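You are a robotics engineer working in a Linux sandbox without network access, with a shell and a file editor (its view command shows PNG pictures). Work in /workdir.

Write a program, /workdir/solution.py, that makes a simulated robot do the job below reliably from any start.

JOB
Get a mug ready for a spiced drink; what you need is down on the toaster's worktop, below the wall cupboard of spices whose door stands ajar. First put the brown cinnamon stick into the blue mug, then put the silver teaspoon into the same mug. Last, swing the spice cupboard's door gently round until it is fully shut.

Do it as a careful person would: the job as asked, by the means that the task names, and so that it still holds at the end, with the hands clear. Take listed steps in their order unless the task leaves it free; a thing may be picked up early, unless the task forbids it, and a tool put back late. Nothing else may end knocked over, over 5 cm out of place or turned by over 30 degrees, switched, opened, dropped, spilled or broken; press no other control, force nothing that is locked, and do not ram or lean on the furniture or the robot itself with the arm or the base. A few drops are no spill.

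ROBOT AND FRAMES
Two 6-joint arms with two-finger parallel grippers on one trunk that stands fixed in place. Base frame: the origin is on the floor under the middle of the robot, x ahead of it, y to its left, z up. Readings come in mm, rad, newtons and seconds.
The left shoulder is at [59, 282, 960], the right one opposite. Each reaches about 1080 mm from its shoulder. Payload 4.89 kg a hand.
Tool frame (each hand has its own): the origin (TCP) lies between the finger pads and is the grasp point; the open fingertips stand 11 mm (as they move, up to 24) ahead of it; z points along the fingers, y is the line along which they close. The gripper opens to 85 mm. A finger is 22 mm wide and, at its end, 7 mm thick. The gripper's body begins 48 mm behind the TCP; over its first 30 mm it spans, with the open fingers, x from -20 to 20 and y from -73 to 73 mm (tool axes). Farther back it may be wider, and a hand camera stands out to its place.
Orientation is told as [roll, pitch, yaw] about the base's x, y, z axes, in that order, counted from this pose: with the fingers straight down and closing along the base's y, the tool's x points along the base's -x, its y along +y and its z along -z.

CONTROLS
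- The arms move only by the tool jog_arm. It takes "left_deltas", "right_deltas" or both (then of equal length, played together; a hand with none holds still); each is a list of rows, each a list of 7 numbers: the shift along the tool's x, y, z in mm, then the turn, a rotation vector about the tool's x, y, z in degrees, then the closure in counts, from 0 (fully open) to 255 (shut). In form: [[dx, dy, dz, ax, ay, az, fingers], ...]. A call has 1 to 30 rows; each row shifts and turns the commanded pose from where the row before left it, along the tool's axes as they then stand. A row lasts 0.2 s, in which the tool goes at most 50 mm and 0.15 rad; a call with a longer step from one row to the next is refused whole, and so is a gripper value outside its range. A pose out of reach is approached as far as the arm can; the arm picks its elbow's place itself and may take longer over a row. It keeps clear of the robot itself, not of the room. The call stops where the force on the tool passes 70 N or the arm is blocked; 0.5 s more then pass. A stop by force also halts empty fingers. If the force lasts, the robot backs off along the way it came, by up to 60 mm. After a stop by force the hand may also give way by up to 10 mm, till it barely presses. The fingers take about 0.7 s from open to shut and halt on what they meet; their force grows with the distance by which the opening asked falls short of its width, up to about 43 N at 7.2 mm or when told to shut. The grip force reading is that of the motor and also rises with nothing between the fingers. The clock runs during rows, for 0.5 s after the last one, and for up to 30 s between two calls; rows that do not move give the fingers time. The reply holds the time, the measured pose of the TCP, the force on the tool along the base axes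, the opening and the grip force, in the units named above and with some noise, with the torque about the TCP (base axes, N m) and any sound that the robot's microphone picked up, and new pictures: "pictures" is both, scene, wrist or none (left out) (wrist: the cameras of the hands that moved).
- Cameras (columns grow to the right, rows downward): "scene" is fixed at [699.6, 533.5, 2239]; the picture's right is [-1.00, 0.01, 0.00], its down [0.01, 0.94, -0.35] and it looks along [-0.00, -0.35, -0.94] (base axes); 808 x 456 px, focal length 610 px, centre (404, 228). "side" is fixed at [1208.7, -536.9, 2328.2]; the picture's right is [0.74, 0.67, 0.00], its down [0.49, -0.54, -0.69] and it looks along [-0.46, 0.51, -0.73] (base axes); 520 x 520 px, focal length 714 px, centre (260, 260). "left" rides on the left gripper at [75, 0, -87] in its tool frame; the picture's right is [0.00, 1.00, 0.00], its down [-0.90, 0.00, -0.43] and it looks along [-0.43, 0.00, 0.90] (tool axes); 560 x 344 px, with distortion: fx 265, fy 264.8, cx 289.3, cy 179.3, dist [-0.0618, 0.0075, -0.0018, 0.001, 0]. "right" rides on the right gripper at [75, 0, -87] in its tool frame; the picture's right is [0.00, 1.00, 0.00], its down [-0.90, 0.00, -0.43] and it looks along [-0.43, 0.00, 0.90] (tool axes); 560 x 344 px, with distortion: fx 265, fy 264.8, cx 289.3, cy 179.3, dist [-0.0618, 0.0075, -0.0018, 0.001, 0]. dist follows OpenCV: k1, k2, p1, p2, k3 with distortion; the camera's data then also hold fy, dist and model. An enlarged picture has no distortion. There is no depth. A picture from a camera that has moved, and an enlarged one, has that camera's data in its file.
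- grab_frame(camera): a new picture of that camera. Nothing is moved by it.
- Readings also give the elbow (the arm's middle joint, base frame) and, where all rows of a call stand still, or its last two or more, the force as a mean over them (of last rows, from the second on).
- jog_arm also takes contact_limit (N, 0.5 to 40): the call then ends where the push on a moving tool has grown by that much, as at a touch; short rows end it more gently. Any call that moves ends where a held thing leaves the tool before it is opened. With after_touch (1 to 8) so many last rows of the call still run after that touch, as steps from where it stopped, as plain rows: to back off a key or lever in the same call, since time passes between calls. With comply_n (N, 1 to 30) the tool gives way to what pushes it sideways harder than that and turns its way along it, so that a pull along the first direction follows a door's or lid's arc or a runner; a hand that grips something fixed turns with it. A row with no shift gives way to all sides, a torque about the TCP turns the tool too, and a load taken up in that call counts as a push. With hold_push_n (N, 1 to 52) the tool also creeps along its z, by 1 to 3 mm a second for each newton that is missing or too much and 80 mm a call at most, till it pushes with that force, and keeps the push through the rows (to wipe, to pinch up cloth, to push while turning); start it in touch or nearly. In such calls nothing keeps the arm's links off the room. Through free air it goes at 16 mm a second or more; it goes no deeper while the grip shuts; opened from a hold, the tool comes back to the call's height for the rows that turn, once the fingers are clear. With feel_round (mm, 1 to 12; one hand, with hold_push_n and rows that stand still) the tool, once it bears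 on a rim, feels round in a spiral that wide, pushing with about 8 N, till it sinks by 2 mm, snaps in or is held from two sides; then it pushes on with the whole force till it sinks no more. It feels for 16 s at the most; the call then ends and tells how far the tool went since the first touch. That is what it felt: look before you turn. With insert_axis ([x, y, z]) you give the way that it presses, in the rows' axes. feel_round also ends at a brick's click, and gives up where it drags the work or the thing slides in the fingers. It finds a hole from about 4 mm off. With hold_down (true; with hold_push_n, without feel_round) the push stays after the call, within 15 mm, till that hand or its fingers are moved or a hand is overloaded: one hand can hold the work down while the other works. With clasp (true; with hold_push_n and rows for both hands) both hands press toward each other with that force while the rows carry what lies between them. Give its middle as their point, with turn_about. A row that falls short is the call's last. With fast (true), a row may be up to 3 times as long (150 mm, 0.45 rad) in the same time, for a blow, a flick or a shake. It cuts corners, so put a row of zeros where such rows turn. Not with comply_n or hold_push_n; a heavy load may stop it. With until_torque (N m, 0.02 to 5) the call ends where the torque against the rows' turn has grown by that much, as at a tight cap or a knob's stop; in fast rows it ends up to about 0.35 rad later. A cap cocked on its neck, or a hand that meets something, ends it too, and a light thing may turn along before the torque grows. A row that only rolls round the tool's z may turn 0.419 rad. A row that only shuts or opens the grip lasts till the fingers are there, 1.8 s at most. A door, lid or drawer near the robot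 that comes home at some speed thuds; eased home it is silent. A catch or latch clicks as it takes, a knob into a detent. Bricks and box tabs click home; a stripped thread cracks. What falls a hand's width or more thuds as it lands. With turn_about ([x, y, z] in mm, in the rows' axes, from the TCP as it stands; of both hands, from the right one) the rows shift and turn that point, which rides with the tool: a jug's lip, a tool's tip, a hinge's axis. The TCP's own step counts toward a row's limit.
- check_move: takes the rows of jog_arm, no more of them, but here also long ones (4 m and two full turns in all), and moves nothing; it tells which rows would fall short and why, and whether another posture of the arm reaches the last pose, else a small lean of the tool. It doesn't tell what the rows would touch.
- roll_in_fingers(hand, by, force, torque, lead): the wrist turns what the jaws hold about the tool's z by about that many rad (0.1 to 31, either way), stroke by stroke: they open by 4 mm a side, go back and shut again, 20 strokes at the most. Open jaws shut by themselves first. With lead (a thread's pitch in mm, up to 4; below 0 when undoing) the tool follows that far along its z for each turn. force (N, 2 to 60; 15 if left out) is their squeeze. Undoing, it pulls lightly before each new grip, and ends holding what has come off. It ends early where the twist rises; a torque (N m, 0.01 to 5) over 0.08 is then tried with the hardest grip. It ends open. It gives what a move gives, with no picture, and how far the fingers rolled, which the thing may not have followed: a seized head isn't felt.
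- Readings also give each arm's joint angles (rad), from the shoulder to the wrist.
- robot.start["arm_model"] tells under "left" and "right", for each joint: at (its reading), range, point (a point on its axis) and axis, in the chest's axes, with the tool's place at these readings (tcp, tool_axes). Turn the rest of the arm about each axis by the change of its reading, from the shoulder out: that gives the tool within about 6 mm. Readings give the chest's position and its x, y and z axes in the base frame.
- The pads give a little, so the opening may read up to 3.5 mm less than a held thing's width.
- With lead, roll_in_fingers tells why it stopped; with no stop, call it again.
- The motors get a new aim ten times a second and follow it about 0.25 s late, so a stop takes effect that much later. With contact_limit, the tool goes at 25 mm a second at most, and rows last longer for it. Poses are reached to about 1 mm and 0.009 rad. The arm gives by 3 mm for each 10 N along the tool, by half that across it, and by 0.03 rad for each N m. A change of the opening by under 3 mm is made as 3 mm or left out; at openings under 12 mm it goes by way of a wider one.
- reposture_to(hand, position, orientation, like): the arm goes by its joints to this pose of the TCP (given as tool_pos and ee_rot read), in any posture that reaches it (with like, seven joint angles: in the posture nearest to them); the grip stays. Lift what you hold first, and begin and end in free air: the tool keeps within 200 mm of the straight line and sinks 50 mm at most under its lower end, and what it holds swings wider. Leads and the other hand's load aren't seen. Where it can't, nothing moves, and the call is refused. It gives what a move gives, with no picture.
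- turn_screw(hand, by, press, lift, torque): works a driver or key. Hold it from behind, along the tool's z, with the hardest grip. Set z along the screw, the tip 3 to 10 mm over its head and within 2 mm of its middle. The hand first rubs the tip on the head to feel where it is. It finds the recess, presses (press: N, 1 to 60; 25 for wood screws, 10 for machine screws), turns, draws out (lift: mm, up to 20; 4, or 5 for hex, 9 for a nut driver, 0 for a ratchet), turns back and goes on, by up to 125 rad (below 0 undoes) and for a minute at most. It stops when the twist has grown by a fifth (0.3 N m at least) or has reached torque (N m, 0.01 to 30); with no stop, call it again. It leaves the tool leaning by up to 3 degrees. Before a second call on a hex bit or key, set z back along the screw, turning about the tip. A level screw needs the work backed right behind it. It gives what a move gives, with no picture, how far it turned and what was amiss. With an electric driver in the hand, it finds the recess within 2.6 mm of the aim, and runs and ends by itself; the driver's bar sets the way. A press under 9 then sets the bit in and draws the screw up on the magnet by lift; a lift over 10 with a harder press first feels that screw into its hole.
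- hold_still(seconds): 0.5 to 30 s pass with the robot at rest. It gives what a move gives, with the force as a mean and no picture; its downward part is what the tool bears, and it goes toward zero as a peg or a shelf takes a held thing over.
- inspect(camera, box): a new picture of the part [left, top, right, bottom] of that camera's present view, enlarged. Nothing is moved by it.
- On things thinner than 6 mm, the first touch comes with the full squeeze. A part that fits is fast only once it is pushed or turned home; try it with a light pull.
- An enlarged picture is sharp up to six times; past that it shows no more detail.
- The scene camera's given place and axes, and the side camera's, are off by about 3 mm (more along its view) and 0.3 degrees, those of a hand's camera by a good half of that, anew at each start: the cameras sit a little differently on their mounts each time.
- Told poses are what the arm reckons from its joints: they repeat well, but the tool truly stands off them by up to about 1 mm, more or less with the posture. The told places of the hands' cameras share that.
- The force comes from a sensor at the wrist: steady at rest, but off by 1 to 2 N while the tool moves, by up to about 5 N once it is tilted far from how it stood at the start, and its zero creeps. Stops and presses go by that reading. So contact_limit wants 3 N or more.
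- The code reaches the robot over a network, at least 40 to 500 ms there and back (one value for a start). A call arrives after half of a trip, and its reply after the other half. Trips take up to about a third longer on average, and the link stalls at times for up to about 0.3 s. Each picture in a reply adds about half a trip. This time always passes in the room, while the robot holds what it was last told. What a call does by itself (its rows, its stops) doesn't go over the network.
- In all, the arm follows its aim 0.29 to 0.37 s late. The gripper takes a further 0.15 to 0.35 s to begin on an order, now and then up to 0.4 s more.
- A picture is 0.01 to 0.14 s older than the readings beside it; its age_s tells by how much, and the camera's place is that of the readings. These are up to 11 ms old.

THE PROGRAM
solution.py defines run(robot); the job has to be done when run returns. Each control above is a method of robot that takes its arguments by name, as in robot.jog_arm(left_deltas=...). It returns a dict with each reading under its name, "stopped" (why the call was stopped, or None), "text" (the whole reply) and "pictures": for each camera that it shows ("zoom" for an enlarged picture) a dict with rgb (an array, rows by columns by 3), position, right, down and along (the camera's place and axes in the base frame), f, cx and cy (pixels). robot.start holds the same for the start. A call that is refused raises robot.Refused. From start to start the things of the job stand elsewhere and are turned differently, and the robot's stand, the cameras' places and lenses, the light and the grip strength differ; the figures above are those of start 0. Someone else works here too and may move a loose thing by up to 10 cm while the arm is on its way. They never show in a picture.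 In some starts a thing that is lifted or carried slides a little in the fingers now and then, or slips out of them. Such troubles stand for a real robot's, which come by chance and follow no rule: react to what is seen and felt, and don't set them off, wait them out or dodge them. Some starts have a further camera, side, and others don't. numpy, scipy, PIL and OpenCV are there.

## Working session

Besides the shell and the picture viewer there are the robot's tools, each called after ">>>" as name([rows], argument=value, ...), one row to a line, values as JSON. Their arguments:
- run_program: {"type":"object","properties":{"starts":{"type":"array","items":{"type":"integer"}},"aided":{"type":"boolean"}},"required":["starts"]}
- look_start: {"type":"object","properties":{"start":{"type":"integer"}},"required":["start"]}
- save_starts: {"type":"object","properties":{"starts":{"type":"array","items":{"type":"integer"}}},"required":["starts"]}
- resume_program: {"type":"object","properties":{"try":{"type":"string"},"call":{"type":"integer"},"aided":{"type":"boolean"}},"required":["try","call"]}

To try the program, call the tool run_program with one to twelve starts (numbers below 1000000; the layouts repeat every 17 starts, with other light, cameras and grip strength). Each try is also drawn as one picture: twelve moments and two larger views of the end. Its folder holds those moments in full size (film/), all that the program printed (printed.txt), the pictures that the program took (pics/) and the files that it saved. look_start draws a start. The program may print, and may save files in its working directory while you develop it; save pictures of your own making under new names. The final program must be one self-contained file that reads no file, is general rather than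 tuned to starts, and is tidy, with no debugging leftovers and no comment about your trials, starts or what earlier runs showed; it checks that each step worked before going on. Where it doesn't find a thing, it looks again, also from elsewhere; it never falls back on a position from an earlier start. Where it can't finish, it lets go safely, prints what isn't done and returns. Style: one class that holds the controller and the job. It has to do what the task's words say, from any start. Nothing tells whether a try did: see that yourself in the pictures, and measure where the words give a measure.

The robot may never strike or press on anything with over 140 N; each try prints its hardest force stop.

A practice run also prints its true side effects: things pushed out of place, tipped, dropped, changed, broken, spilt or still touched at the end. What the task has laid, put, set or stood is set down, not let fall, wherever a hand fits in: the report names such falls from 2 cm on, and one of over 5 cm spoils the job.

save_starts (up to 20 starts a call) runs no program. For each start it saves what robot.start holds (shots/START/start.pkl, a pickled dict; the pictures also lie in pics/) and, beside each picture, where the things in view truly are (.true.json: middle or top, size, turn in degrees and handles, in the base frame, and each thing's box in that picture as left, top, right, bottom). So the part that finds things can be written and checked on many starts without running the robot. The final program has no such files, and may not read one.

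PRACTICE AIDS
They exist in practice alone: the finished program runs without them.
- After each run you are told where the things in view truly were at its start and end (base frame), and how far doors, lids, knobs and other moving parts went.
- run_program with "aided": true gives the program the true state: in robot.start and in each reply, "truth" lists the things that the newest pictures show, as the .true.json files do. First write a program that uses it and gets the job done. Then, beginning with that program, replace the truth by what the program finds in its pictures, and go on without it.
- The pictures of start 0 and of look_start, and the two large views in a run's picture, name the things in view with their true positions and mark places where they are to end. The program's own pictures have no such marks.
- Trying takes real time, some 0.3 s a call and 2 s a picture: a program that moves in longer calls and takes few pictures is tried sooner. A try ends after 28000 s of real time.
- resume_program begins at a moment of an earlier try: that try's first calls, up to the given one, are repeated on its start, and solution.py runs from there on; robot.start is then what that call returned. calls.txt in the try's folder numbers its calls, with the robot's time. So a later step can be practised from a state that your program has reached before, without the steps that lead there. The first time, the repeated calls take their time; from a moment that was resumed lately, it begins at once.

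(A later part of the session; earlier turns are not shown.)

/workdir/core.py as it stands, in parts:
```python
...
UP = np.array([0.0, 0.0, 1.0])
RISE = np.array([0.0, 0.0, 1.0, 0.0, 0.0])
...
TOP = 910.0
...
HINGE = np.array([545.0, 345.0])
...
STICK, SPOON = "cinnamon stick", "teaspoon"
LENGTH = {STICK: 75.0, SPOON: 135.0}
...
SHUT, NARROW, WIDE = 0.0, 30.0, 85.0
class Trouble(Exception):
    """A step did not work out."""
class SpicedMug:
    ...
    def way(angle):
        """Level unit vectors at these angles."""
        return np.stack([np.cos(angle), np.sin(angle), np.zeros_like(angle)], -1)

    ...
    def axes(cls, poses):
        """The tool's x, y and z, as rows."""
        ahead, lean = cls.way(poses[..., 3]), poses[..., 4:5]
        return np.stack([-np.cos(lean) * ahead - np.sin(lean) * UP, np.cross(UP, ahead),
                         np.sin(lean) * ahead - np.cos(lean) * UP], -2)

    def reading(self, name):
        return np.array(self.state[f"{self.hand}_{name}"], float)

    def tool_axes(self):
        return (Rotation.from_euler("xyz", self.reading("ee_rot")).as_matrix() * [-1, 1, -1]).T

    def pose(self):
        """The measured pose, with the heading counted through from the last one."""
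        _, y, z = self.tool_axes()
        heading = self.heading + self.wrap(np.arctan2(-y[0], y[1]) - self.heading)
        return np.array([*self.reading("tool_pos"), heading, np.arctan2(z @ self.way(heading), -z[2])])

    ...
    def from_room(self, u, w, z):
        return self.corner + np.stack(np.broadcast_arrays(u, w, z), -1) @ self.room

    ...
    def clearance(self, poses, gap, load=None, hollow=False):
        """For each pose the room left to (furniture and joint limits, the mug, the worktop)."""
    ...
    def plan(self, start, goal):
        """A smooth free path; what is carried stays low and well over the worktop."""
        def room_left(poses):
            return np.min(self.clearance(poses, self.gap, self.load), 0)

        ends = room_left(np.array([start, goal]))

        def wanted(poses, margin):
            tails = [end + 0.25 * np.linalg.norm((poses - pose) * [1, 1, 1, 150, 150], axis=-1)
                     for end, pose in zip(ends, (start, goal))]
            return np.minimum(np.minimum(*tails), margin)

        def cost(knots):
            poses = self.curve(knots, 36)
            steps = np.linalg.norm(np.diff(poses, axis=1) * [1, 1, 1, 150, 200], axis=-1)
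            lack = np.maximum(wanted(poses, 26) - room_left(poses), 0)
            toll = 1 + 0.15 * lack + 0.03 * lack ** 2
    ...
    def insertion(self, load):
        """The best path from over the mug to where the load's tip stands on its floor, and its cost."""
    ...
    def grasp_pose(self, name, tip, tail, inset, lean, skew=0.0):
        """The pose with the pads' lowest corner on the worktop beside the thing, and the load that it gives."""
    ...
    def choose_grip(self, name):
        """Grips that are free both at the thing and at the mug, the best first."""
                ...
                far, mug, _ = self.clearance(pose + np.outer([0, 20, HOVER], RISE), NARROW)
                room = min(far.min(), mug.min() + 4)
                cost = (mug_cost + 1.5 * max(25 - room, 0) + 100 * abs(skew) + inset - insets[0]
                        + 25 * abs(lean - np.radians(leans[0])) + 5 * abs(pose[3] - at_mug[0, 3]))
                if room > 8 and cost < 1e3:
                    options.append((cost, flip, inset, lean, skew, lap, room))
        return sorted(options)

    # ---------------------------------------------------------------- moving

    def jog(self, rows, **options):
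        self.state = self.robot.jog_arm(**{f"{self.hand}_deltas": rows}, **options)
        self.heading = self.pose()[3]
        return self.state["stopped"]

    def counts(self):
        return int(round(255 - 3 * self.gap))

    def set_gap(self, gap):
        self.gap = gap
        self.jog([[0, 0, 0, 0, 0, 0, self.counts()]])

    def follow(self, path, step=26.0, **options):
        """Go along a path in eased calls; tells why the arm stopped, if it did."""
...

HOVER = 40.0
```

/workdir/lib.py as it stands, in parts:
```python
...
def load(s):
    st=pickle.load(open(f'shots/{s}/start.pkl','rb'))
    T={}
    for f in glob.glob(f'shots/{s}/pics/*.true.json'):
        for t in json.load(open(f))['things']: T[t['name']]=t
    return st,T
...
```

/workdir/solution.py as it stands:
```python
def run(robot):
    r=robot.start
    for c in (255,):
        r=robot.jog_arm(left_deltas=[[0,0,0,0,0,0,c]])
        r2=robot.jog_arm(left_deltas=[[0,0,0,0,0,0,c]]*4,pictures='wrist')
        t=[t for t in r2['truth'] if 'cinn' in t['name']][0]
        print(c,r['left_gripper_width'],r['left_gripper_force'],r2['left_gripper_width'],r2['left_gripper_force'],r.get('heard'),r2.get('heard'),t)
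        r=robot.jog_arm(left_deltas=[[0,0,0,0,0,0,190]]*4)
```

View /workdir/v/r.png

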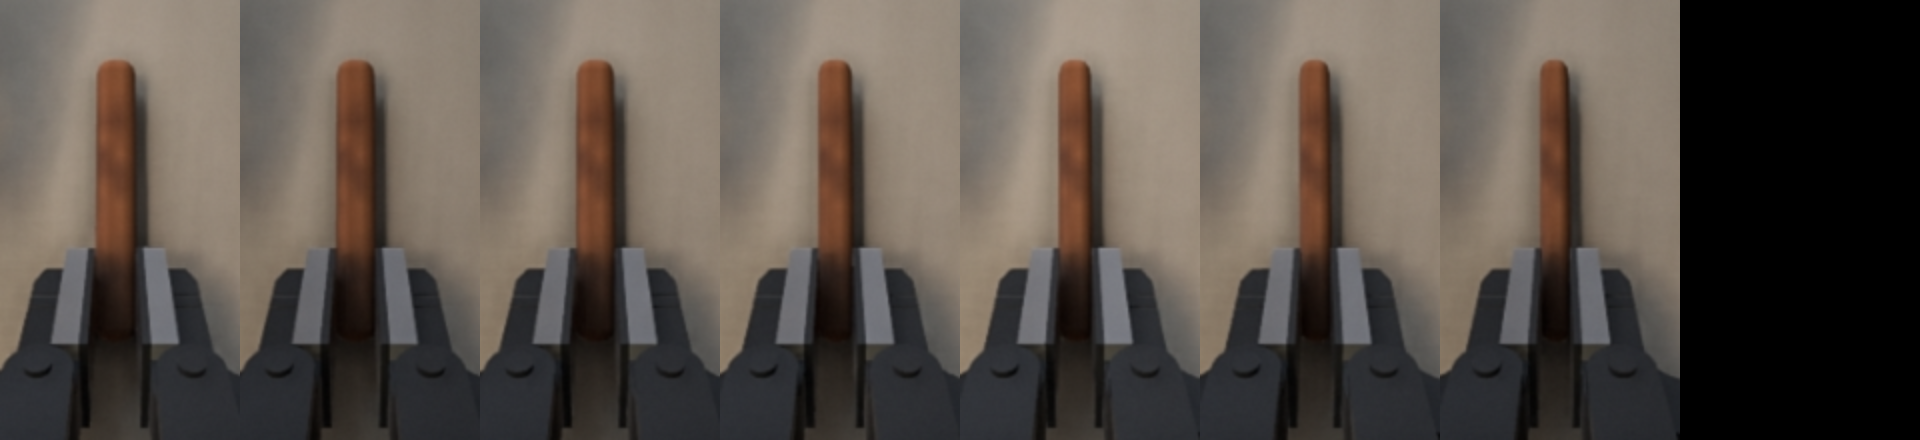

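```bash
cd /workdir; python3 - <<'E'
s=open('core.py').read()
s=s.replace("""        ends = room_left(np.array([start, goal]))
""","""        ends = room_left(np.array([start, goal]))
        if ends[1] < 5:
            raise Trouble("no room for the arm where it should go")
""")
s=s.replace('''    # ---------------------------------------------------------------- moving
''','''    def viewpoint(self, spot, distance, turns, leans=(0, 15, 30)):
        """A free pose from which the hand camera sees the spot clear of the fingers."""
        facing = np.arctan2(*(spot - self.base)[1::-1])
        turn, lean, away = np.array(list(product(np.radians(turns), np.radians(leans), (1, 1.15, 1.3)))).T
        poses = np.c_[np.zeros((len(turn), 3)), facing + turn, lean]
        poses[:, :3] = spot - (CAMERA + distance * away[:, None] * SIGHT)[:, None] .__matmul__(self.axes(poses))[:, 0]
        room = np.min(self.clearance(poses, self.gap, self.load), 0)
        cost = 3 * np.maximum(40 - room, 0) + 20 * (abs(turn - turn[0]) + abs(lean - lean[0]) + away)
        return poses[np.argmin(cost)]

    # ---------------------------------------------------------------- moving
''')
s=s.replace("HOVER = 40.0\n","HOVER = 40.0\nCAMERA, SIGHT = np.array([75.0, 0.0, -87.0]), np.array([-0.22, 0.0, 0.975])\n")
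open('core.py','w').write(s)
E
cat > exp1.py <<'E'

import pickle
class Dev(SpicedMug):
    log=[]
    def truth(self,r):
        T={t['name']:t for t in r.get('truth',[])}
        for n in (STICK,SPOON,'blue mug'):
            if n in T and n in self.T and (self.load is None or self.load[0]!=n) and np.abs(np.array(T[n]['centre'])-self.T[n]['centre']).max()>2.5: print('   CHANGED',n,self.T[n]['centre'],self.T[n]['yaw'],'->',T[n]['centre'],T[n]['yaw'],T[n]['tilt'])
        self.T.update(T);return T
    def snap(self,tag,cams=('left',)):
        for cam in cams:
            r=self.robot.grab_frame(camera=cam);T=self.truth(r)
            self.log.append(dict(tag=tag,pic=r['pictures'][cam],T=dict(self.T),pose=self.pose(),gap=float(self.reading('gripper_width')),load=self.load,state={k:v for k,v in self.state.items() if k not in('pictures','arm_model')}))
        self.use();print('  ',tag)
    def inhand(self):
        n,tip,tail=self.load;ax=self.tool_axes();t=self.T[n]
        d=(tail-tip)@ax
        return 'HELD d %s tilt %.0f'%((ax@(t['centre']-self.reading('tool_pos'))-(tip+tail)/2).round(0),t['tilt']-abs(np.degrees(np.arcsin(d[2]/LENGTH[n]))))
    def use(self):
        T=self.T
        m=T['blue mug'];a=np.radians(m['yaw']);self.mug=np.array([*m['centre'][:2],0])-19.5*self.way(a);self.mug_handle=a
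        for n in (STICK,SPOON):
            if n in T: t=T[n];d=self.way(np.radians(t['yaw']))*LENGTH[n]/2;m=np.array([*t['centre'][:2],0]);self.lying[n]=(m-d,m+d)
    def jog(self,rows,**o):
        s=super().jog(rows,**o);self.truth(self.state)
        extra=[k for k in self.state if not k.startswith(('left','right','chest','stop')) and k not in('text','time','pictures','truth')]
        print('t%.1f'%self.state['time'],len(rows),self.pose()[:3].round(0),np.degrees(self.pose()[3:]).round(0),'w',self.reading('gripper_width'),self.reading('gripper_force'),(s or '')[:90],{k:self.state[k] for k in extra} or '',self.inhand() if self.load else '')
        return s
    def go(self,goal): return self.follow(self.plan(self.pose(),goal))
    def put(self,n):
        self.load=None
        self.go(self.viewpoint(self.from_room(250.,170.,TOP),330,[20,35,5,-10,50],[20,30,10,40]));self.snap('survey')
        for k in range(3):
            cost,flip,inset,lean,skew,lap,room=self.choose_grip(n)[0]
            g,l=self.grasp_pose(n,*self.lying[n][::-1 if flip else 1],inset,lean,skew);g[3]+=2*np.pi*lap
            print(n,np.round([cost,flip,inset,np.degrees(lean),np.degrees(skew),lap,room]))
            was=np.array(self.lying[n])
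            self.gap=NARROW;self.go(g+RISE*HOVER);self.snap('hover')
            if np.abs(was-self.lying[n]).max()<3: break
        self.follow([g+RISE*4],step=10)
        self.follow([g-RISE*5],step=0.7,contact_limit=4)
        self.follow([self.pose()+RISE*2],step=2)
        self.load=l;self.set_gap(SHUT if n==SPOON else 6.7)
        held=lambda:self.reading('gripper_width')>self.gap+1.2
        self.follow([g+RISE*HOVER],step=10)
        if not held(): return False
        for k in range(3):
            path,c=self.insertion(l);print(self.dbg);was=self.mug
            self.go(path[0]);self.snap('over')
            if not held(): return False
            if np.abs(was-self.mug).max()<3: break
        self.follow(path[1:3],step=5,contact_limit=6);self.snap('half')
        self.follow(path[3:],step=3,contact_limit=4)
        self.follow([path[-1]-RISE*4],step=0.7,contact_limit=3)
        self.load=None;self.set_gap(20.)
        self.follow(path[::-1],step=8);self.snap('out');print(self.T[n])
        return True
    def run(self):
        self.T={};self.truth(self.state)
        U=np.array([1,-1,0])/2**.5;W=np.array([1,1,0])/2**.5
        self.room=np.array([U,W,UP]);self.corner=np.array(self.T['spice cupboard door']['pivot'])-HINGE[0]*U-HINGE[1]*W;self.door=np.radians(35)
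        self.use()
        for n in (STICK,SPOON):
            for k in range(3):
                if self.put(n): break
        self.gap=WIDE
        self.go(self.viewpoint(self.mug+UP*960,200,[0,20,-20,40,-40,60,-60],[-10,0,10,20]));self.snap('check')
def run(robot):
    d=Dev(robot)
    try: d.run()
    finally: pickle.dump(d.log,open('log.pkl','wb'))
E
cat core.py exp1.py > solution.py
```

```text
(no output)
```

>>> run_program(starts=[1,2,3,4,5,6,7,8], aided=true)

```text
start 1: the program ran to its end; ended at 104 s after 40 calls; force stops 0; side effects: none; picture: runs/009_start1/film.png
truly, at the start (base frame, mm): cinnamon stick middle [832.0, 102.0, 914.0], turned 38.0 degrees; tea mug top [728.0, 317.0, 916.0], turned 30.0 degrees; teaspoon middle [916.0, 168.0, 913.0], turned 102.0 degrees; spice cupboard door middle [891.0, 225.0, 1673.0], turned to 35.0 degrees (shut 0.0, open 100.0); blue mug middle [744.0, 327.0, 956.0], turned 30.0 degrees; cooker front right burner knob middle [471.0, 353.0, 818.0], turned to 0.0 degrees (shut 0.0, open 170.0); cooker back right burner knob middle [427.0, 397.0, 818.0], turned to -0.0 degrees (shut 0.0, open 170.0)
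truly, at the end (base frame, mm): cinnamon stick middle [737.0, 310.0, 951.0], turned 142.0 degrees; teaspoon middle [740.0, 313.0, 974.0], turned -16.0 degrees; spice cupboard door middle [891.0, 225.0, 1673.0], turned to 35.0 degrees (shut 0.0, open 100.0); blue mug middle [744.0, 327.0, 956.0], turned 30.0 degrees; toaster middle [996.0, 426.0, 1005.0], turned 45.0 degrees; toaster lever middle [1018.0, 404.0, 1036.0], slid to -0.0 (shut 0.0, open 76.0); dishwasher program dial middle [627.0, 211.0, 777.0], turned to 0.0 degrees (shut 0.0, open 240.0); bean jar middle [873.0, 612.0, 1027.0], turned -60.0 degrees; dishwasher power button middle [563.0, 288.0, 771.0], slid to -0.0 (shut 0.0, open 2.0); cooker front right burner knob middle [471.0, 353.0, 818.0], turned to 0.0 degrees (shut 0.0, open 170.0); cooker back right burner knob middle [427.0, 397.0, 818.0], turned to -0.0 degrees (shut 0.0, open 170.0); turmeric jar middle [905.0, 524.0, 1365.0], turned -68.0 degrees; cumin jar middle [947.0, 482.0, 1365.0], turned -45.0 degrees; oregano jar middle [987.0, 444.0, 1365.0], turned -33.0 degrees; dishwasher start button middle [814.0, 37.0, 771.0], slid to -0.0 (shut 0.0, open 2.0); paprika jar middle [890.0, 586.0, 1365.0], turned -42.0 degrees
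truly, parts that move: spice cupboard door turns from 0 (shut) to 100 (open) degrees: 35 at the start, 35 to 35 on the way, 35 at the end; cooker front right burner knob turns from 0 (shut) to 170 (open) degrees: 0 at the start, 0 to 0 on the way, 0 at the end; cooker back right burner knob turns from 0 (shut) to 170 (open) degrees: -0 at the start, -0 to -0 on the way, -0 at the end; dishwasher program dial turns from 0 (shut) to 240 (open) degrees: 0 at the start, 0 to 0 on the way, 0 at the end; dishwasher power button slides from 0 (shut) to 2 (open) mm: -0 at the start, -0 to -0 on the way, -0 at the end; toaster lever slides from 0 (shut) to 76 (open) mm: -0 at the start, -0 to -0 on the way, -0 at the end; dishwasher start button slides from 0 (shut) to 2 (open) mm: -0 at the start, -0 to -0 on the way, -0 at the end; cooker back left burner knob turns from 0 (shut) to 170 (open) degrees: -0 at the start, -0 to -0 on the way, -0 at the end
 -0.] tilt -0
t26.8 8 [799.  76. 974.] [-142.  -50.] w 10.4 8.4   HELD d [-1.  0. -0.] tilt -0
far 33 wall 7.6 turn -30 steep 69 swing 0 short 0 shift 6
t31.9 18 [ 573.  280. 1027.] [-87. -10.] w 10.4 8.5   HELD d [-1. -0. -1.] tilt 0
t36.4 18 [ 734.  312. 1108.] [-39.  19.] w 10.4 8.6   HELD d [-1.  0. -0.] tilt -0
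   over
t39.1 8 [ 733.  314. 1074.] [-39.  19.] w 10.4 8.2   HELD d [-1.  1.  0.] tilt 0
   half
t45.2 25 [729. 315. 999.] [-39.  19.] w 10.4 8.5   HELD d [-1.  1. -0.] tilt 0
t47.1 6 [729. 315. 998.] [-39.  19.] w 10.4 8.5 stopped in row 6 (left hand): the force on the tool changed by as much as was asked; the c  HELD d [-1.  1. -1.] tilt 0
   CHANGED cinnamon stick [733.0, 313.0, 953.0] 141.0 -> [736.0, 310.0, 951.0] 141.0 62
t48.5 1 [729. 315. 998.] [-39.  19.] w 20.0 0.1   
t52.2 14 [ 735.  312. 1109.] [-39.  19.] w 20.0 0.0   
   out
{'name': 'cinnamon stick', 'centre': [737.0, 310.0, 951.0], 'size': [75.0, 11.0, 9.0], 'yaw': 141.0, 'tilt': 61, 'foot_top_z': [916.0, 986.0]}
t56.4 13 [ 666.  235. 1092.] [ 8. 40.] w 20.0 0.2   
   survey
teaspoon [ 24.   0.  16. -20.   0.   0.  46.]
t65.0 24 [905. 216. 976.] [102. -20.] w 30.1 0.0   
   hover
t67.7 8 [906. 216. 941.] [102. -20.] w 30.1 0.0   
t71.3 14 [906. 216. 936.] [102. -20.] w 30.1 0.1 stopped in row 14 (left hand): the force on the tool changed by as much as was asked; the   
t72.6 2 [906. 216. 938.] [102. -20.] w 30.1 0.1   
t74.2 1 [906. 216. 938.] [102. -20.] w 12.0 19.9   HELD d [-0.  1.  1.] tilt 1
t76.7 8 [906. 217. 977.] [102. -20.] w 12.0 19.8   HELD d [-0.  0.  1.] tilt 1
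far 36 wall 13.2 turn 0 steep 69 swing 0 short 0 shift 18
t84.3 30 [ 747.  314. 1144.] [-9. 49.] w 12.0 19.8   HELD d [-0.  2.  2.] tilt -1
   over
t87.0 8 [ 736.  316. 1109.] [-8. 49.] w 12.0 19.6   HELD d [-0.  1.  1.] tilt -0
   half
t93.2 25 [ 728.  317. 1036.] [-9. 49.] w 12.0 20.1   HELD d [0. 1. 2.] tilt -0
t94.7 6 [ 728.  317. 1036.] [-9. 49.] w 12.0 20.1 stopped in row 4 (left hand): the force on the tool changed by as much as was asked; the c  HELD d [-0.  0.  2.] tilt -1
   CHANGED teaspoon [734.0, 317.0, 980.0] -10.0 -> [740.0, 313.0, 974.0] -16.0 56
t96.1 1 [ 728.  317. 1036.] [-9. 49.] w 20.0 0.0   
t100.0 15 [ 746.  314. 1145.] [-8. 49.] w 20.0 0.1   
   out
{'name': 'teaspoon', 'centre': [740.0, 313.0, 974.0], 'size': [135.0, 26.0, 6.0], 'yaw': -16.0, 'tilt': 56, 'foot_top_z': [916.0, 1032.0], 'handles': [[750.0, 310.0, 991.0]]}
t103.8 11 [ 721.  321. 1072.] [-29.  20.] w 85.1 0.0   
   check

start 2: the program ran to its end; ended at 116 s after 41 calls; force stops 0; side effects: none; picture: runs/009_start2/film.png
truly, at the start (base frame, mm): cinnamon stick middle [745.0, 133.0, 914.0], turned 22.0 degrees; tea mug top [795.0, 345.0, 916.0], turned -25.0 degrees; teaspoon middle [631.0, 234.0, 913.0], turned 126.0 degrees; spice cupboard door middle [891.0, 225.0, 1673.0], turned to 35.0 degrees (shut 0.0, open 100.0); blue mug middle [812.0, 337.0, 956.0], turned -25.0 degrees; cooker front right burner knob middle [471.0, 353.0, 818.0], turned to 0.0 degrees (shut 0.0, open 170.0); cooker back right burner knob middle [427.0, 397.0, 818.0], turned to -0.0 degrees (shut 0.0, open 170.0)
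truly, at the end (base frame, mm): cinnamon stick middle [802.0, 342.0, 949.0], turned 141.0 degrees; tea mug top [795.0, 345.0, 916.0], turned -25.0 degrees; teaspoon middle [808.0, 344.0, 974.0], turned -12.0 degrees; spice cupboard door middle [891.0, 225.0, 1673.0], turned to 35.0 degrees (shut 0.0, open 100.0); blue mug middle [812.0, 337.0, 956.0], turned -25.0 degrees; toaster middle [996.0, 426.0, 1005.0], turned 45.0 degrees; bean jar middle [873.0, 612.0, 1027.0], turned -60.0 degrees; cumin jar middle [947.0, 482.0, 1365.0], turned -45.0 degrees; turmeric jar middle [905.0, 524.0, 1365.0], turned -68.0 degrees; dishwasher program dial middle [627.0, 211.0, 777.0], turned to 0.0 degrees (shut 0.0, open 240.0); oregano jar middle [987.0, 444.0, 1365.0], turned -33.0 degrees; dishwasher power button middle [563.0, 288.0, 771.0], slid to -0.0 (shut 0.0, open 2.0); toaster cord middle [1082.0, 562.0, 944.0]; paprika jar middle [890.0, 586.0, 1365.0], turned -42.0 degrees; cinnamon jar middle [1039.0, 413.0, 1365.0], turned -45.0 degrees; cumin jar middle [988.0, 523.0, 1365.0], turned -52.0 degrees
truly, parts that move: spice cupboard door turns from 0 (shut) to 100 (open) degrees: 35 at the start, 35 to 35 on the way, 35 at the end; cooker front right burner knob turns from 0 (shut) to 170 (open) degrees: 0 at the start, 0 to 0 on the way, 0 at the end; cooker back right burner knob turns from 0 (shut) to 170 (open) degrees: -0 at the start, -0 to -0 on the way, -0 at the end; dishwasher program dial turns from 0 (shut) to 240 (open) degrees: 0 at the start, 0 to 0 on the way, 0 at the end; dishwasher power button slides from 0 (shut) to 2 (open) mm: -0 at the start, -0 to -0 on the way, -0 at the end; dishwasher start button slides from 0 (shut) to 2 (open) mm: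 -0 at the start, -0 to -0 on the way, -0 at the end; cooker back left burner knob turns from 0 (shut) to 170 (open) degrees: -0 at the start, -0 to -0 on the way, -0 at the end; cooker front left burner knob turns from 0 (shut) to 170 (open) degrees: 0 at the start, 0 to 0 on the way, 0 at the end
8.  -2.] w 10.3 14.1   HELD d [-1.  0. -0.] tilt 0
t39.6 19 [ 803.  342. 1109.] [-21.  19.] w 10.3 14.0   HELD d [-1. -1.  1.] tilt 2
   over
t42.8 8 [ 800.  343. 1073.] [-20.  19.] w 10.3 14.0   HELD d [-2. -0.  1.] tilt 2
   half
t49.4 25 [ 797.  345. 1000.] [-21.  19.] w 10.3 14.1   HELD d [-1.  0.  0.] tilt 1
t51.4 7 [ 797.  345. 1000.] [-21.  19.] w 10.3 13.9 stopped in row 5 (left hand): the force on the tool changed by as much as was asked; the c  HELD d [-1.  0.  0.] tilt 1
   CHANGED cinnamon stick [802.0, 343.0, 953.0] 159.0 -> [806.0, 342.0, 952.0] 159.0 64
t53.0 1 [ 797.  345. 1000.] [-21.  19.] w 19.8 0.1   
t56.9 14 [ 803.  342. 1109.] [-21.  19.] w 19.8 0.0   
   out
{'name': 'cinnamon stick', 'centre': [806.0, 342.0, 952.0], 'size': [75.0, 11.0, 9.0], 'yaw': 159.0, 'tilt': 64, 'foot_top_z': [916.0, 987.0]}
t61.3 12 [ 666.  234. 1091.] [ 8. 40.] w 19.8 0.0   
   survey
teaspoon [ 26.   0.  16. -20.   0.   0.  62.]
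t71.2 28 [602. 274. 976.] [126. -20.] w 29.6 0.0   
   hover
t74.4 8 [602. 274. 941.] [126. -20.] w 29.6 0.1   
t77.9 14 [602. 274. 936.] [126. -20.] w 29.6 0.2 stopped in row 13 (left hand): the force on the tool changed by as much as was asked; the   
t79.3 2 [602. 274. 938.] [126. -20.] w 29.6 0.1   
t80.9 1 [602. 274. 938.] [126. -20.] w 12.2 23.8   HELD d [-0.  0.  1.] tilt 1
t83.5 8 [602. 274. 977.] [126. -20.] w 12.2 23.9   HELD d [-0. -0.  1.] tilt 1
far 42 wall 13.2 turn 0 steep 69 swing 0 short 0 shift 18
t89.0 18 [ 734.  395. 1024.] [57.  8.] w 12.2 23.8   HELD d [-0. -0.  1.] tilt 0
t93.6 18 [ 814.  344. 1146.] [-6. 49.] w 12.2 23.6   HELD d [ 0. -1.  1.] tilt -0
   over
t96.8 8 [ 804.  344. 1108.] [-6. 49.] w 12.2 23.5   HELD d [-1. -1.  2.] tilt 0
   half
t103.5 25 [ 797.  346. 1036.] [-6. 49.] w 12.2 24.2   HELD d [ 0. -1.  1.] tilt 0
t105.5 7 [ 796.  345. 1036.] [-6. 49.] w 12.2 23.6 stopped in row 6 (left hand): the force on the tool changed by as much as was asked; the c  HELD d [-0.  0.  1.] tilt -0
   CHANGED cinnamon stick [806.0, 342.0, 952.0] 159.0 -> [802.0, 342.0, 949.0] 141.0 52
   CHANGED teaspoon [802.0, 345.0, 980.0] -6.0 -> [808.0, 344.0, 974.0] -12.0 56
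t107.5 1 [ 796.  345. 1036.] [-6. 49.] w 20.1 0.2   
t111.3 14 [ 814.  344. 1145.] [-6. 49.] w 20.1 0.0   
   out
{'name': 'teaspoon', 'centre': [808.0, 344.0, 974.0], 'size': [135.0, 26.0, 6.0], 'yaw': -12.0, 'tilt': 56, 'foot_top_z': [916.0, 1031.0], 'handles': [[819.0, 342.0, 991.0]]}
t115.7 11 [ 787.  348. 1072.] [-26.  20.] w 85.1 0.0   
   check

start 3: the program ran to its end; ended at 123 s after 49 calls; force stops 0; side effects: none; picture: runs/009_start3/film.png
truly, at the start (base frame, mm): cinnamon stick middle [815.0, 297.0, 914.0], turned 105.0 degrees; tea mug top [716.0, 438.0, 916.0], turned 4.0 degrees; teaspoon middle [912.0, 264.0, 913.0], turned 23.0 degrees; spice cupboard door middle [891.0, 225.0, 1673.0], turned to 35.0 degrees (shut 0.0, open 100.0); blue mug middle [734.0, 440.0, 956.0], turned 4.0 degrees; cooker front right burner knob middle [471.0, 353.0, 818.0], turned to 0.0 degrees (shut 0.0, open 170.0); cooker back right burner knob middle [427.0, 397.0, 818.0], turned to -0.0 degrees (shut 0.0, open 170.0)
truly, at the end (base frame, mm): cinnamon stick middle [724.0, 439.0, 949.0], turned -178.0 degrees; tea mug top [716.0, 438.0, 916.0], turned 4.0 degrees; teaspoon middle [874.0, 291.0, 913.0], turned 39.0 degrees; spice cupboard door middle [891.0, 225.0, 1673.0], turned to 35.0 degrees (shut 0.0, open 100.0); blue mug middle [734.0, 440.0, 956.0], turned 4.0 degrees; bean jar middle [873.0, 612.0, 1027.0], turned -60.0 degrees; toaster middle [996.0, 426.0, 1005.0], turned 45.0 degrees; toaster lever middle [1018.0, 404.0, 1036.0], slid to -0.0 (shut 0.0, open 76.0); turmeric jar middle [905.0, 524.0, 1365.0], turned -68.0 degrees; paprika jar middle [890.0, 586.0, 1365.0], turned -42.0 degrees; cumin jar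 middle [947.0, 482.0, 1365.0], turned -45.0 degrees; bag of onions middle [707.0, 771.0, 990.0], turned -135.0 degrees; turmeric jar middle [947.0, 565.0, 1365.0], turned -38.0 degrees; oregano jar middle [987.0, 444.0, 1365.0], turned -33.0 degrees; paprika jar middle [931.0, 627.0, 1365.0], turned -38.0 degrees; toaster cord middle [1082.0, 562.0, 944.0]
truly, parts that move: spice cupboard door turns from 0 (shut) to 100 (open) degrees: 35 at the start, 35 to 35 on the way, 35 at the end; cooker front right burner knob turns from 0 (shut) to 170 (open) degrees: 0 at the start, 0 to 0 on the way, 0 at the end; cooker back right burner knob turns from 0 (shut) to 170 (open) degrees: -0 at the start, -0 to -0 on the way, -0 at the end; dishwasher program dial turns from 0 (shut) to 240 (open) degrees: 0 at the start, 0 to 0 on the way, 0 at the end; dishwasher power button slides from 0 (shut) to 2 (open) mm: -0 at the start, -0 to -0 on the way, -0 at the end; toaster lever slides from 0 (shut) to 76 (open) mm: -0 at the start, -0 to -0 on the way, -0 at the end; dishwasher start button slides from 0 (shut) to 2 (open) mm: -0 at the start, -0 to -0 on the way, -0 at the end; cooker back left burner knob turns from 0 (shut) to 170 (open) degrees: -0 at the start, -0 to -0 on the way, -0 at the end
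ick [718.0, 438.0, 952.0] -178.0 -> [724.0, 439.0, 949.0] -178.0 53
t41.5 1 [ 719.  439. 1000.] [ 2. 12.] w 20.3 0.0   
t45.3 15 [ 734.  440. 1107.] [ 1. 12.] w 20.3 0.1   
   out
{'name': 'cinnamon stick', 'centre': [724.0, 439.0, 949.0], 'size': [75.0, 11.0, 9.0], 'yaw': -178.0, 'tilt': 53, 'foot_top_z': [916.0, 982.0]}
t49.7 13 [ 666.  234. 1091.] [ 8. 40.] w 20.3 0.0   
   survey
teaspoon [68.  0. 16. 20.  0.  0. 18.]
t56.9 17 [961. 286. 977.] [23. 20.] w 30.4 0.0   
   hover
t59.7 8 [961. 285. 941.] [23. 20.] w 30.4 0.0   
t62.6 14 [962. 285. 937.] [23. 20.] w 30.4 0.5 stopped in row 11 (left hand): the force on the tool changed by as much as was asked; the   
t63.9 2 [962. 285. 939.] [23. 20.] w 30.4 0.0   
t65.5 1 [962. 285. 939.] [23. 20.] w 11.9 37.6   HELD d [ 1. -0.  2.] tilt 1
t67.6 8 [961. 285. 976.] [23. 20.] w 0.0 30.1 stopped in row 8 (left hand): the held thing left the tool; the commanded pose is now the   HELD d [ 9.  0. 38.] tilt 1
t72.4 17 [ 666.  235. 1092.] [ 8. 40.] w 0.0 30.5   
   survey
teaspoon [71.  0. 26. 20.  0.  0. 23.]
t79.6 17 [955. 284. 976.] [23. 20.] w 30.1 0.1   
   hover
t82.4 8 [956. 283. 941.] [23. 20.] w 30.1 0.1   
t85.7 14 [956. 282. 937.] [23. 20.] w 30.1 0.6 stopped in row 12 (left hand): the force on the tool changed by as much as was asked; the   
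t86.9 2 [956. 282. 939.] [23. 20.] w 30.1 0.1   
t88.6 1 [956. 282. 939.] [23. 20.] w 11.9 38.0   HELD d [ 0. -0.  2.] tilt 1
t90.6 8 [956. 284. 972.] [23. 20.] w 0.0 30.7 stopped in row 7 (left hand): the held thing left the tool; the commanded pose is now the   HELD d [12. -2. 33.] tilt 1
t95.3 17 [ 666.  235. 1091.] [ 8. 40.] w 0.0 31.0   
   survey
teaspoon [71.  0. 26. 20.  0.  0. 23.]
t102.5 17 [957. 282. 977.] [23. 20.] w 30.1 0.0   
   hover
t105.4 8 [958. 282. 941.] [23. 20.] w 30.1 0.0   
t108.4 13 [957. 281. 937.] [23. 20.] w 30.1 0.0 stopped in row 11 (left hand): the force on the tool changed by as much as was asked; the   
t109.6 2 [957. 281. 939.] [23. 20.] w 30.1 0.0   
t111.1 1 [957. 281. 939.] [23. 20.] w 11.9 37.8   HELD d [0. 1. 3.] tilt 1
t113.6 8 [957. 282. 976.] [23. 20.] w 11.9 37.8   HELD d [0. 1. 2.] tilt 1
far 16 wall 11.6 turn 60 steep 90 swing 0 short 0 shift 15
t117.0 22 [ 815.  297. 1026.] [36. 58.] w 0.0 30.3 stopped in row 10 (left hand): the held thing left the tool; the commanded pose is now the  HELD d [ 23. -40.  90.] tilt -37
   over
t122.3 17 [ 739.  439. 1098.] [2. 0.] w 85.0 0.1   HELD d [-180. -153.  177.] tilt -19
   check

start 4: the program ran to its end; ended at 97 s after 39 calls; force stops 0; side effects: none; picture: runs/009_start4/film.png
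truly, at the start (base frame, mm): cinnamon stick middle [771.0, 145.0, 914.0], turned 54.0 degrees; tea mug top [544.0, 419.0, 916.0], turned -73.0 degrees; teaspoon middle [665.0, 238.0, 913.0], turned 28.0 degrees; spice cupboard door middle [820.0, 295.0, 1673.0], turned to 35.0 degrees (shut 0.0, open 100.0); blue mug middle [550.0, 401.0, 956.0], turned -73.0 degrees; cooker front right burner knob middle [400.0, 424.0, 818.0], turned to 0.0 degrees (shut 0.0, open 170.0)
truly, at the end (base frame, mm): cinnamon stick middle [555.0, 420.0, 950.0], turned 170.0 degrees; tea mug top [544.0, 419.0, 916.0], turned -73.0 degrees; teaspoon middle [557.0, 425.0, 974.0], turned 23.0 degrees; spice cupboard door middle [820.0, 294.0, 1673.0], turned to 35.3 degrees (shut 0.0, open 100.0); blue mug middle [550.0, 401.0, 956.0], turned -73.0 degrees; cooker front right burner knob middle [400.0, 424.0, 818.0], turned to 0.0 degrees (shut 0.0, open 170.0); dishwasher program dial middle [557.0, 282.0, 777.0], turned to 0.0 degrees (shut 0.0, open 240.0); bean jar middle [803.0, 682.0, 1027.0], turned -60.0 degrees; toaster middle [925.0, 496.0, 1005.0], turned 45.0 degrees; toaster lever middle [947.0, 474.0, 1036.0], slid to -0.0 (shut 0.0, open 76.0); turmeric jar middle [834.0, 594.0, 1365.0], turned -68.0 degrees; bag of onions middle [637.0, 841.0, 990.0], turned -135.0 degrees
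truly, parts that move: spice cupboard door turns from 0 (shut) to 100 (open) degrees: 35 at the start, 35 to 35.3 on the way, 35.3 at the end; cooker front right burner knob turns from 0 (shut) to 170 (open) degrees: 0 at the start, 0 to 0 on the way, 0 at the end; dishwasher program dial turns from 0 (shut) to 240 (open) degrees: 0 at the start, 0 to 0 on the way, 0 at the end; toaster lever slides from 0 (shut) to 76 (open) mm: -0 at the start, -0 to -0 on the way, -0 at the end; dishwasher start button slides from 0 (shut) to 2 (open) mm: -0 at the start, -0 to -0 on the way, -0 at the end; cooker back right burner knob turns from 0 (shut) to 170 (open) degrees: -0 at the start, -0 to -0 on the way, -0 at the end; toaster browning dial turns from 0 (shut) to 250 (open) degrees: 100 at the start, 100 to 100 on the way, 100 at the end; cooker back left burner knob turns from 0 (shut) to 170 (open) degrees: -0 at the start, -0 to -0 on the way, -0 at the end
 [-0.  0.  0.] tilt -0
t25.6 8 [746. 111. 974.] [-126.  -50.] w 9.9 24.0   HELD d [-0.  1.  1.] tilt -0
far 33 wall 7.2 turn 0 steep 62 swing 0 short 0 shift 15
t33.7 30 [ 562.  419. 1106.] [-0. 12.] w 9.9 24.1   HELD d [-0.  1.  1.] tilt 0
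   over
t36.3 8 [ 555.  420. 1070.] [ 0. 12.] w 9.9 24.0   HELD d [-0.  0.  0.] tilt 0
   half
t42.3 25 [549. 420. 999.] [-0. 12.] w 9.6 23.9   HELD d [-0.  0.  1.] tilt -0
t44.0 7 [549. 420. 999.] [-0. 12.] w 9.6 24.1 stopped in row 5 (left hand): the force on the tool changed by as much as was asked; the c  HELD d [-0.  0.  1.] tilt -0
   CHANGED cinnamon stick [548.0, 420.0, 951.0] 179.0 -> [552.0, 420.0, 949.0] 178.0 53
t45.2 1 [549. 420. 999.] [-0. 12.] w 19.8 0.1   
t48.8 14 [ 563.  420. 1107.] [-0. 12.] w 19.8 0.0   
   out
{'name': 'cinnamon stick', 'centre': [552.0, 420.0, 949.0], 'size': [75.0, 11.0, 9.0], 'yaw': 178.0, 'tilt': 53, 'foot_top_z': [916.0, 981.0]}
t52.3 10 [ 598.  295. 1092.] [12. 40.] w 19.8 0.0   
   survey
teaspoon [ 19.   0.  16. -20.   0.   0.  24.]
t59.0 15 [709. 262. 977.] [ 28. -20.] w 30.1 0.1   
   hover
t61.7 8 [709. 261. 941.] [ 28. -20.] w 30.1 0.0   
t64.9 13 [709. 261. 936.] [ 28. -20.] w 30.1 0.5 stopped in row 12 (left hand): the force on the tool changed by as much as was asked; the   
t66.2 2 [708. 261. 938.] [ 28. -20.] w 30.1 0.1   
t67.8 1 [708. 261. 938.] [ 28. -20.] w 12.2 44.3   HELD d [-1.  0.  1.] tilt 1
t70.2 8 [709. 261. 976.] [ 28. -20.] w 12.2 44.1   HELD d [-1. -0.  1.] tilt 1
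far 33 wall 13.2 turn 30 steep 69 swing 0 short 0 shift 18
t76.9 26 [ 561.  429. 1146.] [30. 49.] w 12.2 44.3   HELD d [-1. -0.  1.] tilt -1
   over
t79.5 8 [ 553.  425. 1108.] [30. 49.] w 12.2 43.9   HELD d [-1.  1.  0.] tilt -0
   half
   CHANGED cinnamon stick [552.0, 420.0, 949.0] 178.0 -> [555.0, 420.0, 950.0] 171.0 57
t85.6 25 [ 546.  421. 1036.] [30. 49.] w 12.2 44.0   HELD d [-1.  0.  1.] tilt -0
t87.5 6 [ 546.  420. 1034.] [30. 49.] w 12.2 44.1 stopped in row 6 (left hand): the force on the tool changed by as much as was asked; the c  HELD d [-1.  0.  1.] tilt -1
   CHANGED teaspoon [551.0, 424.0, 980.0] 30.0 -> [557.0, 425.0, 974.0] 23.0 57
t88.9 1 [ 546.  420. 1034.] [30. 49.] w 19.5 0.0   
t92.7 15 [ 561.  430. 1145.] [30. 49.] w 19.5 0.1   
   out
{'name': 'teaspoon', 'centre': [557.0, 425.0, 974.0], 'size': [135.0, 26.0, 6.0], 'yaw': 23.0, 'tilt': 57, 'foot_top_z': [916.0, 1032.0], 'handles': [[567.0, 429.0, 992.0]]}
t96.8 13 [ 556.  419. 1072.] [ 0. 10.] w 85.1 0.1   
   check

start 5: the program ran to its end; ended at 102 s after 42 calls; force stops 0; side effects: none; picture: runs/009_start5/film.png
truly, at the start (base frame, mm): cinnamon stick middle [839.0, 60.0, 914.0], turned 71.0 degrees; tea mug top [607.0, 390.0, 916.0], turned 136.0 degrees; teaspoon middle [711.0, 205.0, 913.0], turned -135.0 degrees; spice cupboard door middle [855.0, 260.0, 1673.0], turned to 35.0 degrees (shut 0.0, open 100.0); blue mug middle [594.0, 403.0, 956.0], turned 136.0 degrees; cooker front right burner knob middle [435.0, 389.0, 818.0], turned to 0.0 degrees (shut 0.0, open 170.0)
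truly, at the end (base frame, mm): cinnamon stick middle [618.0, 389.0, 950.0], turned -4.0 degrees; tea mug top [607.0, 390.0, 916.0], turned 136.0 degrees; teaspoon middle [621.0, 390.0, 974.0], turned -3.0 degrees; spice cupboard door middle [855.0, 260.0, 1673.0], turned to 35.0 degrees (shut 0.0, open 100.0); blue mug middle [594.0, 403.0, 956.0], turned 136.0 degrees; cooker front right burner knob middle [435.0, 389.0, 818.0], turned to 0.0 degrees (shut 0.0, open 170.0); dishwasher power button middle [528.0, 323.0, 771.0], slid to -0.0 (shut 0.0, open 2.0); dishwasher program dial middle [592.0, 246.0, 777.0], turned to 0.0 degrees (shut 0.0, open 240.0); bean jar middle [838.0, 647.0, 1027.0], turned -60.0 degrees; cooker back right burner knob middle [391.0, 432.0, 818.0], turned to -0.0 degrees (shut 0.0, open 170.0); toaster middle [960.0, 461.0, 1005.0], turned 45.0 degrees; toaster lever middle [982.0, 439.0, 1036.0], slid to -0.0 (shut 0.0, open 76.0); cooker back left burner knob middle [348.0, 476.0, 818.0], turned to -0.0 degrees (shut 0.0, open 170.0); turmeric jar middle [870.0, 559.0, 1365.0], turned -68.0 degrees; bag of onions middle [672.0, 806.0, 990.0], turned -135.0 degrees; cumin jar middle [912.0, 517.0, 1365.0], turned -45.0 degrees
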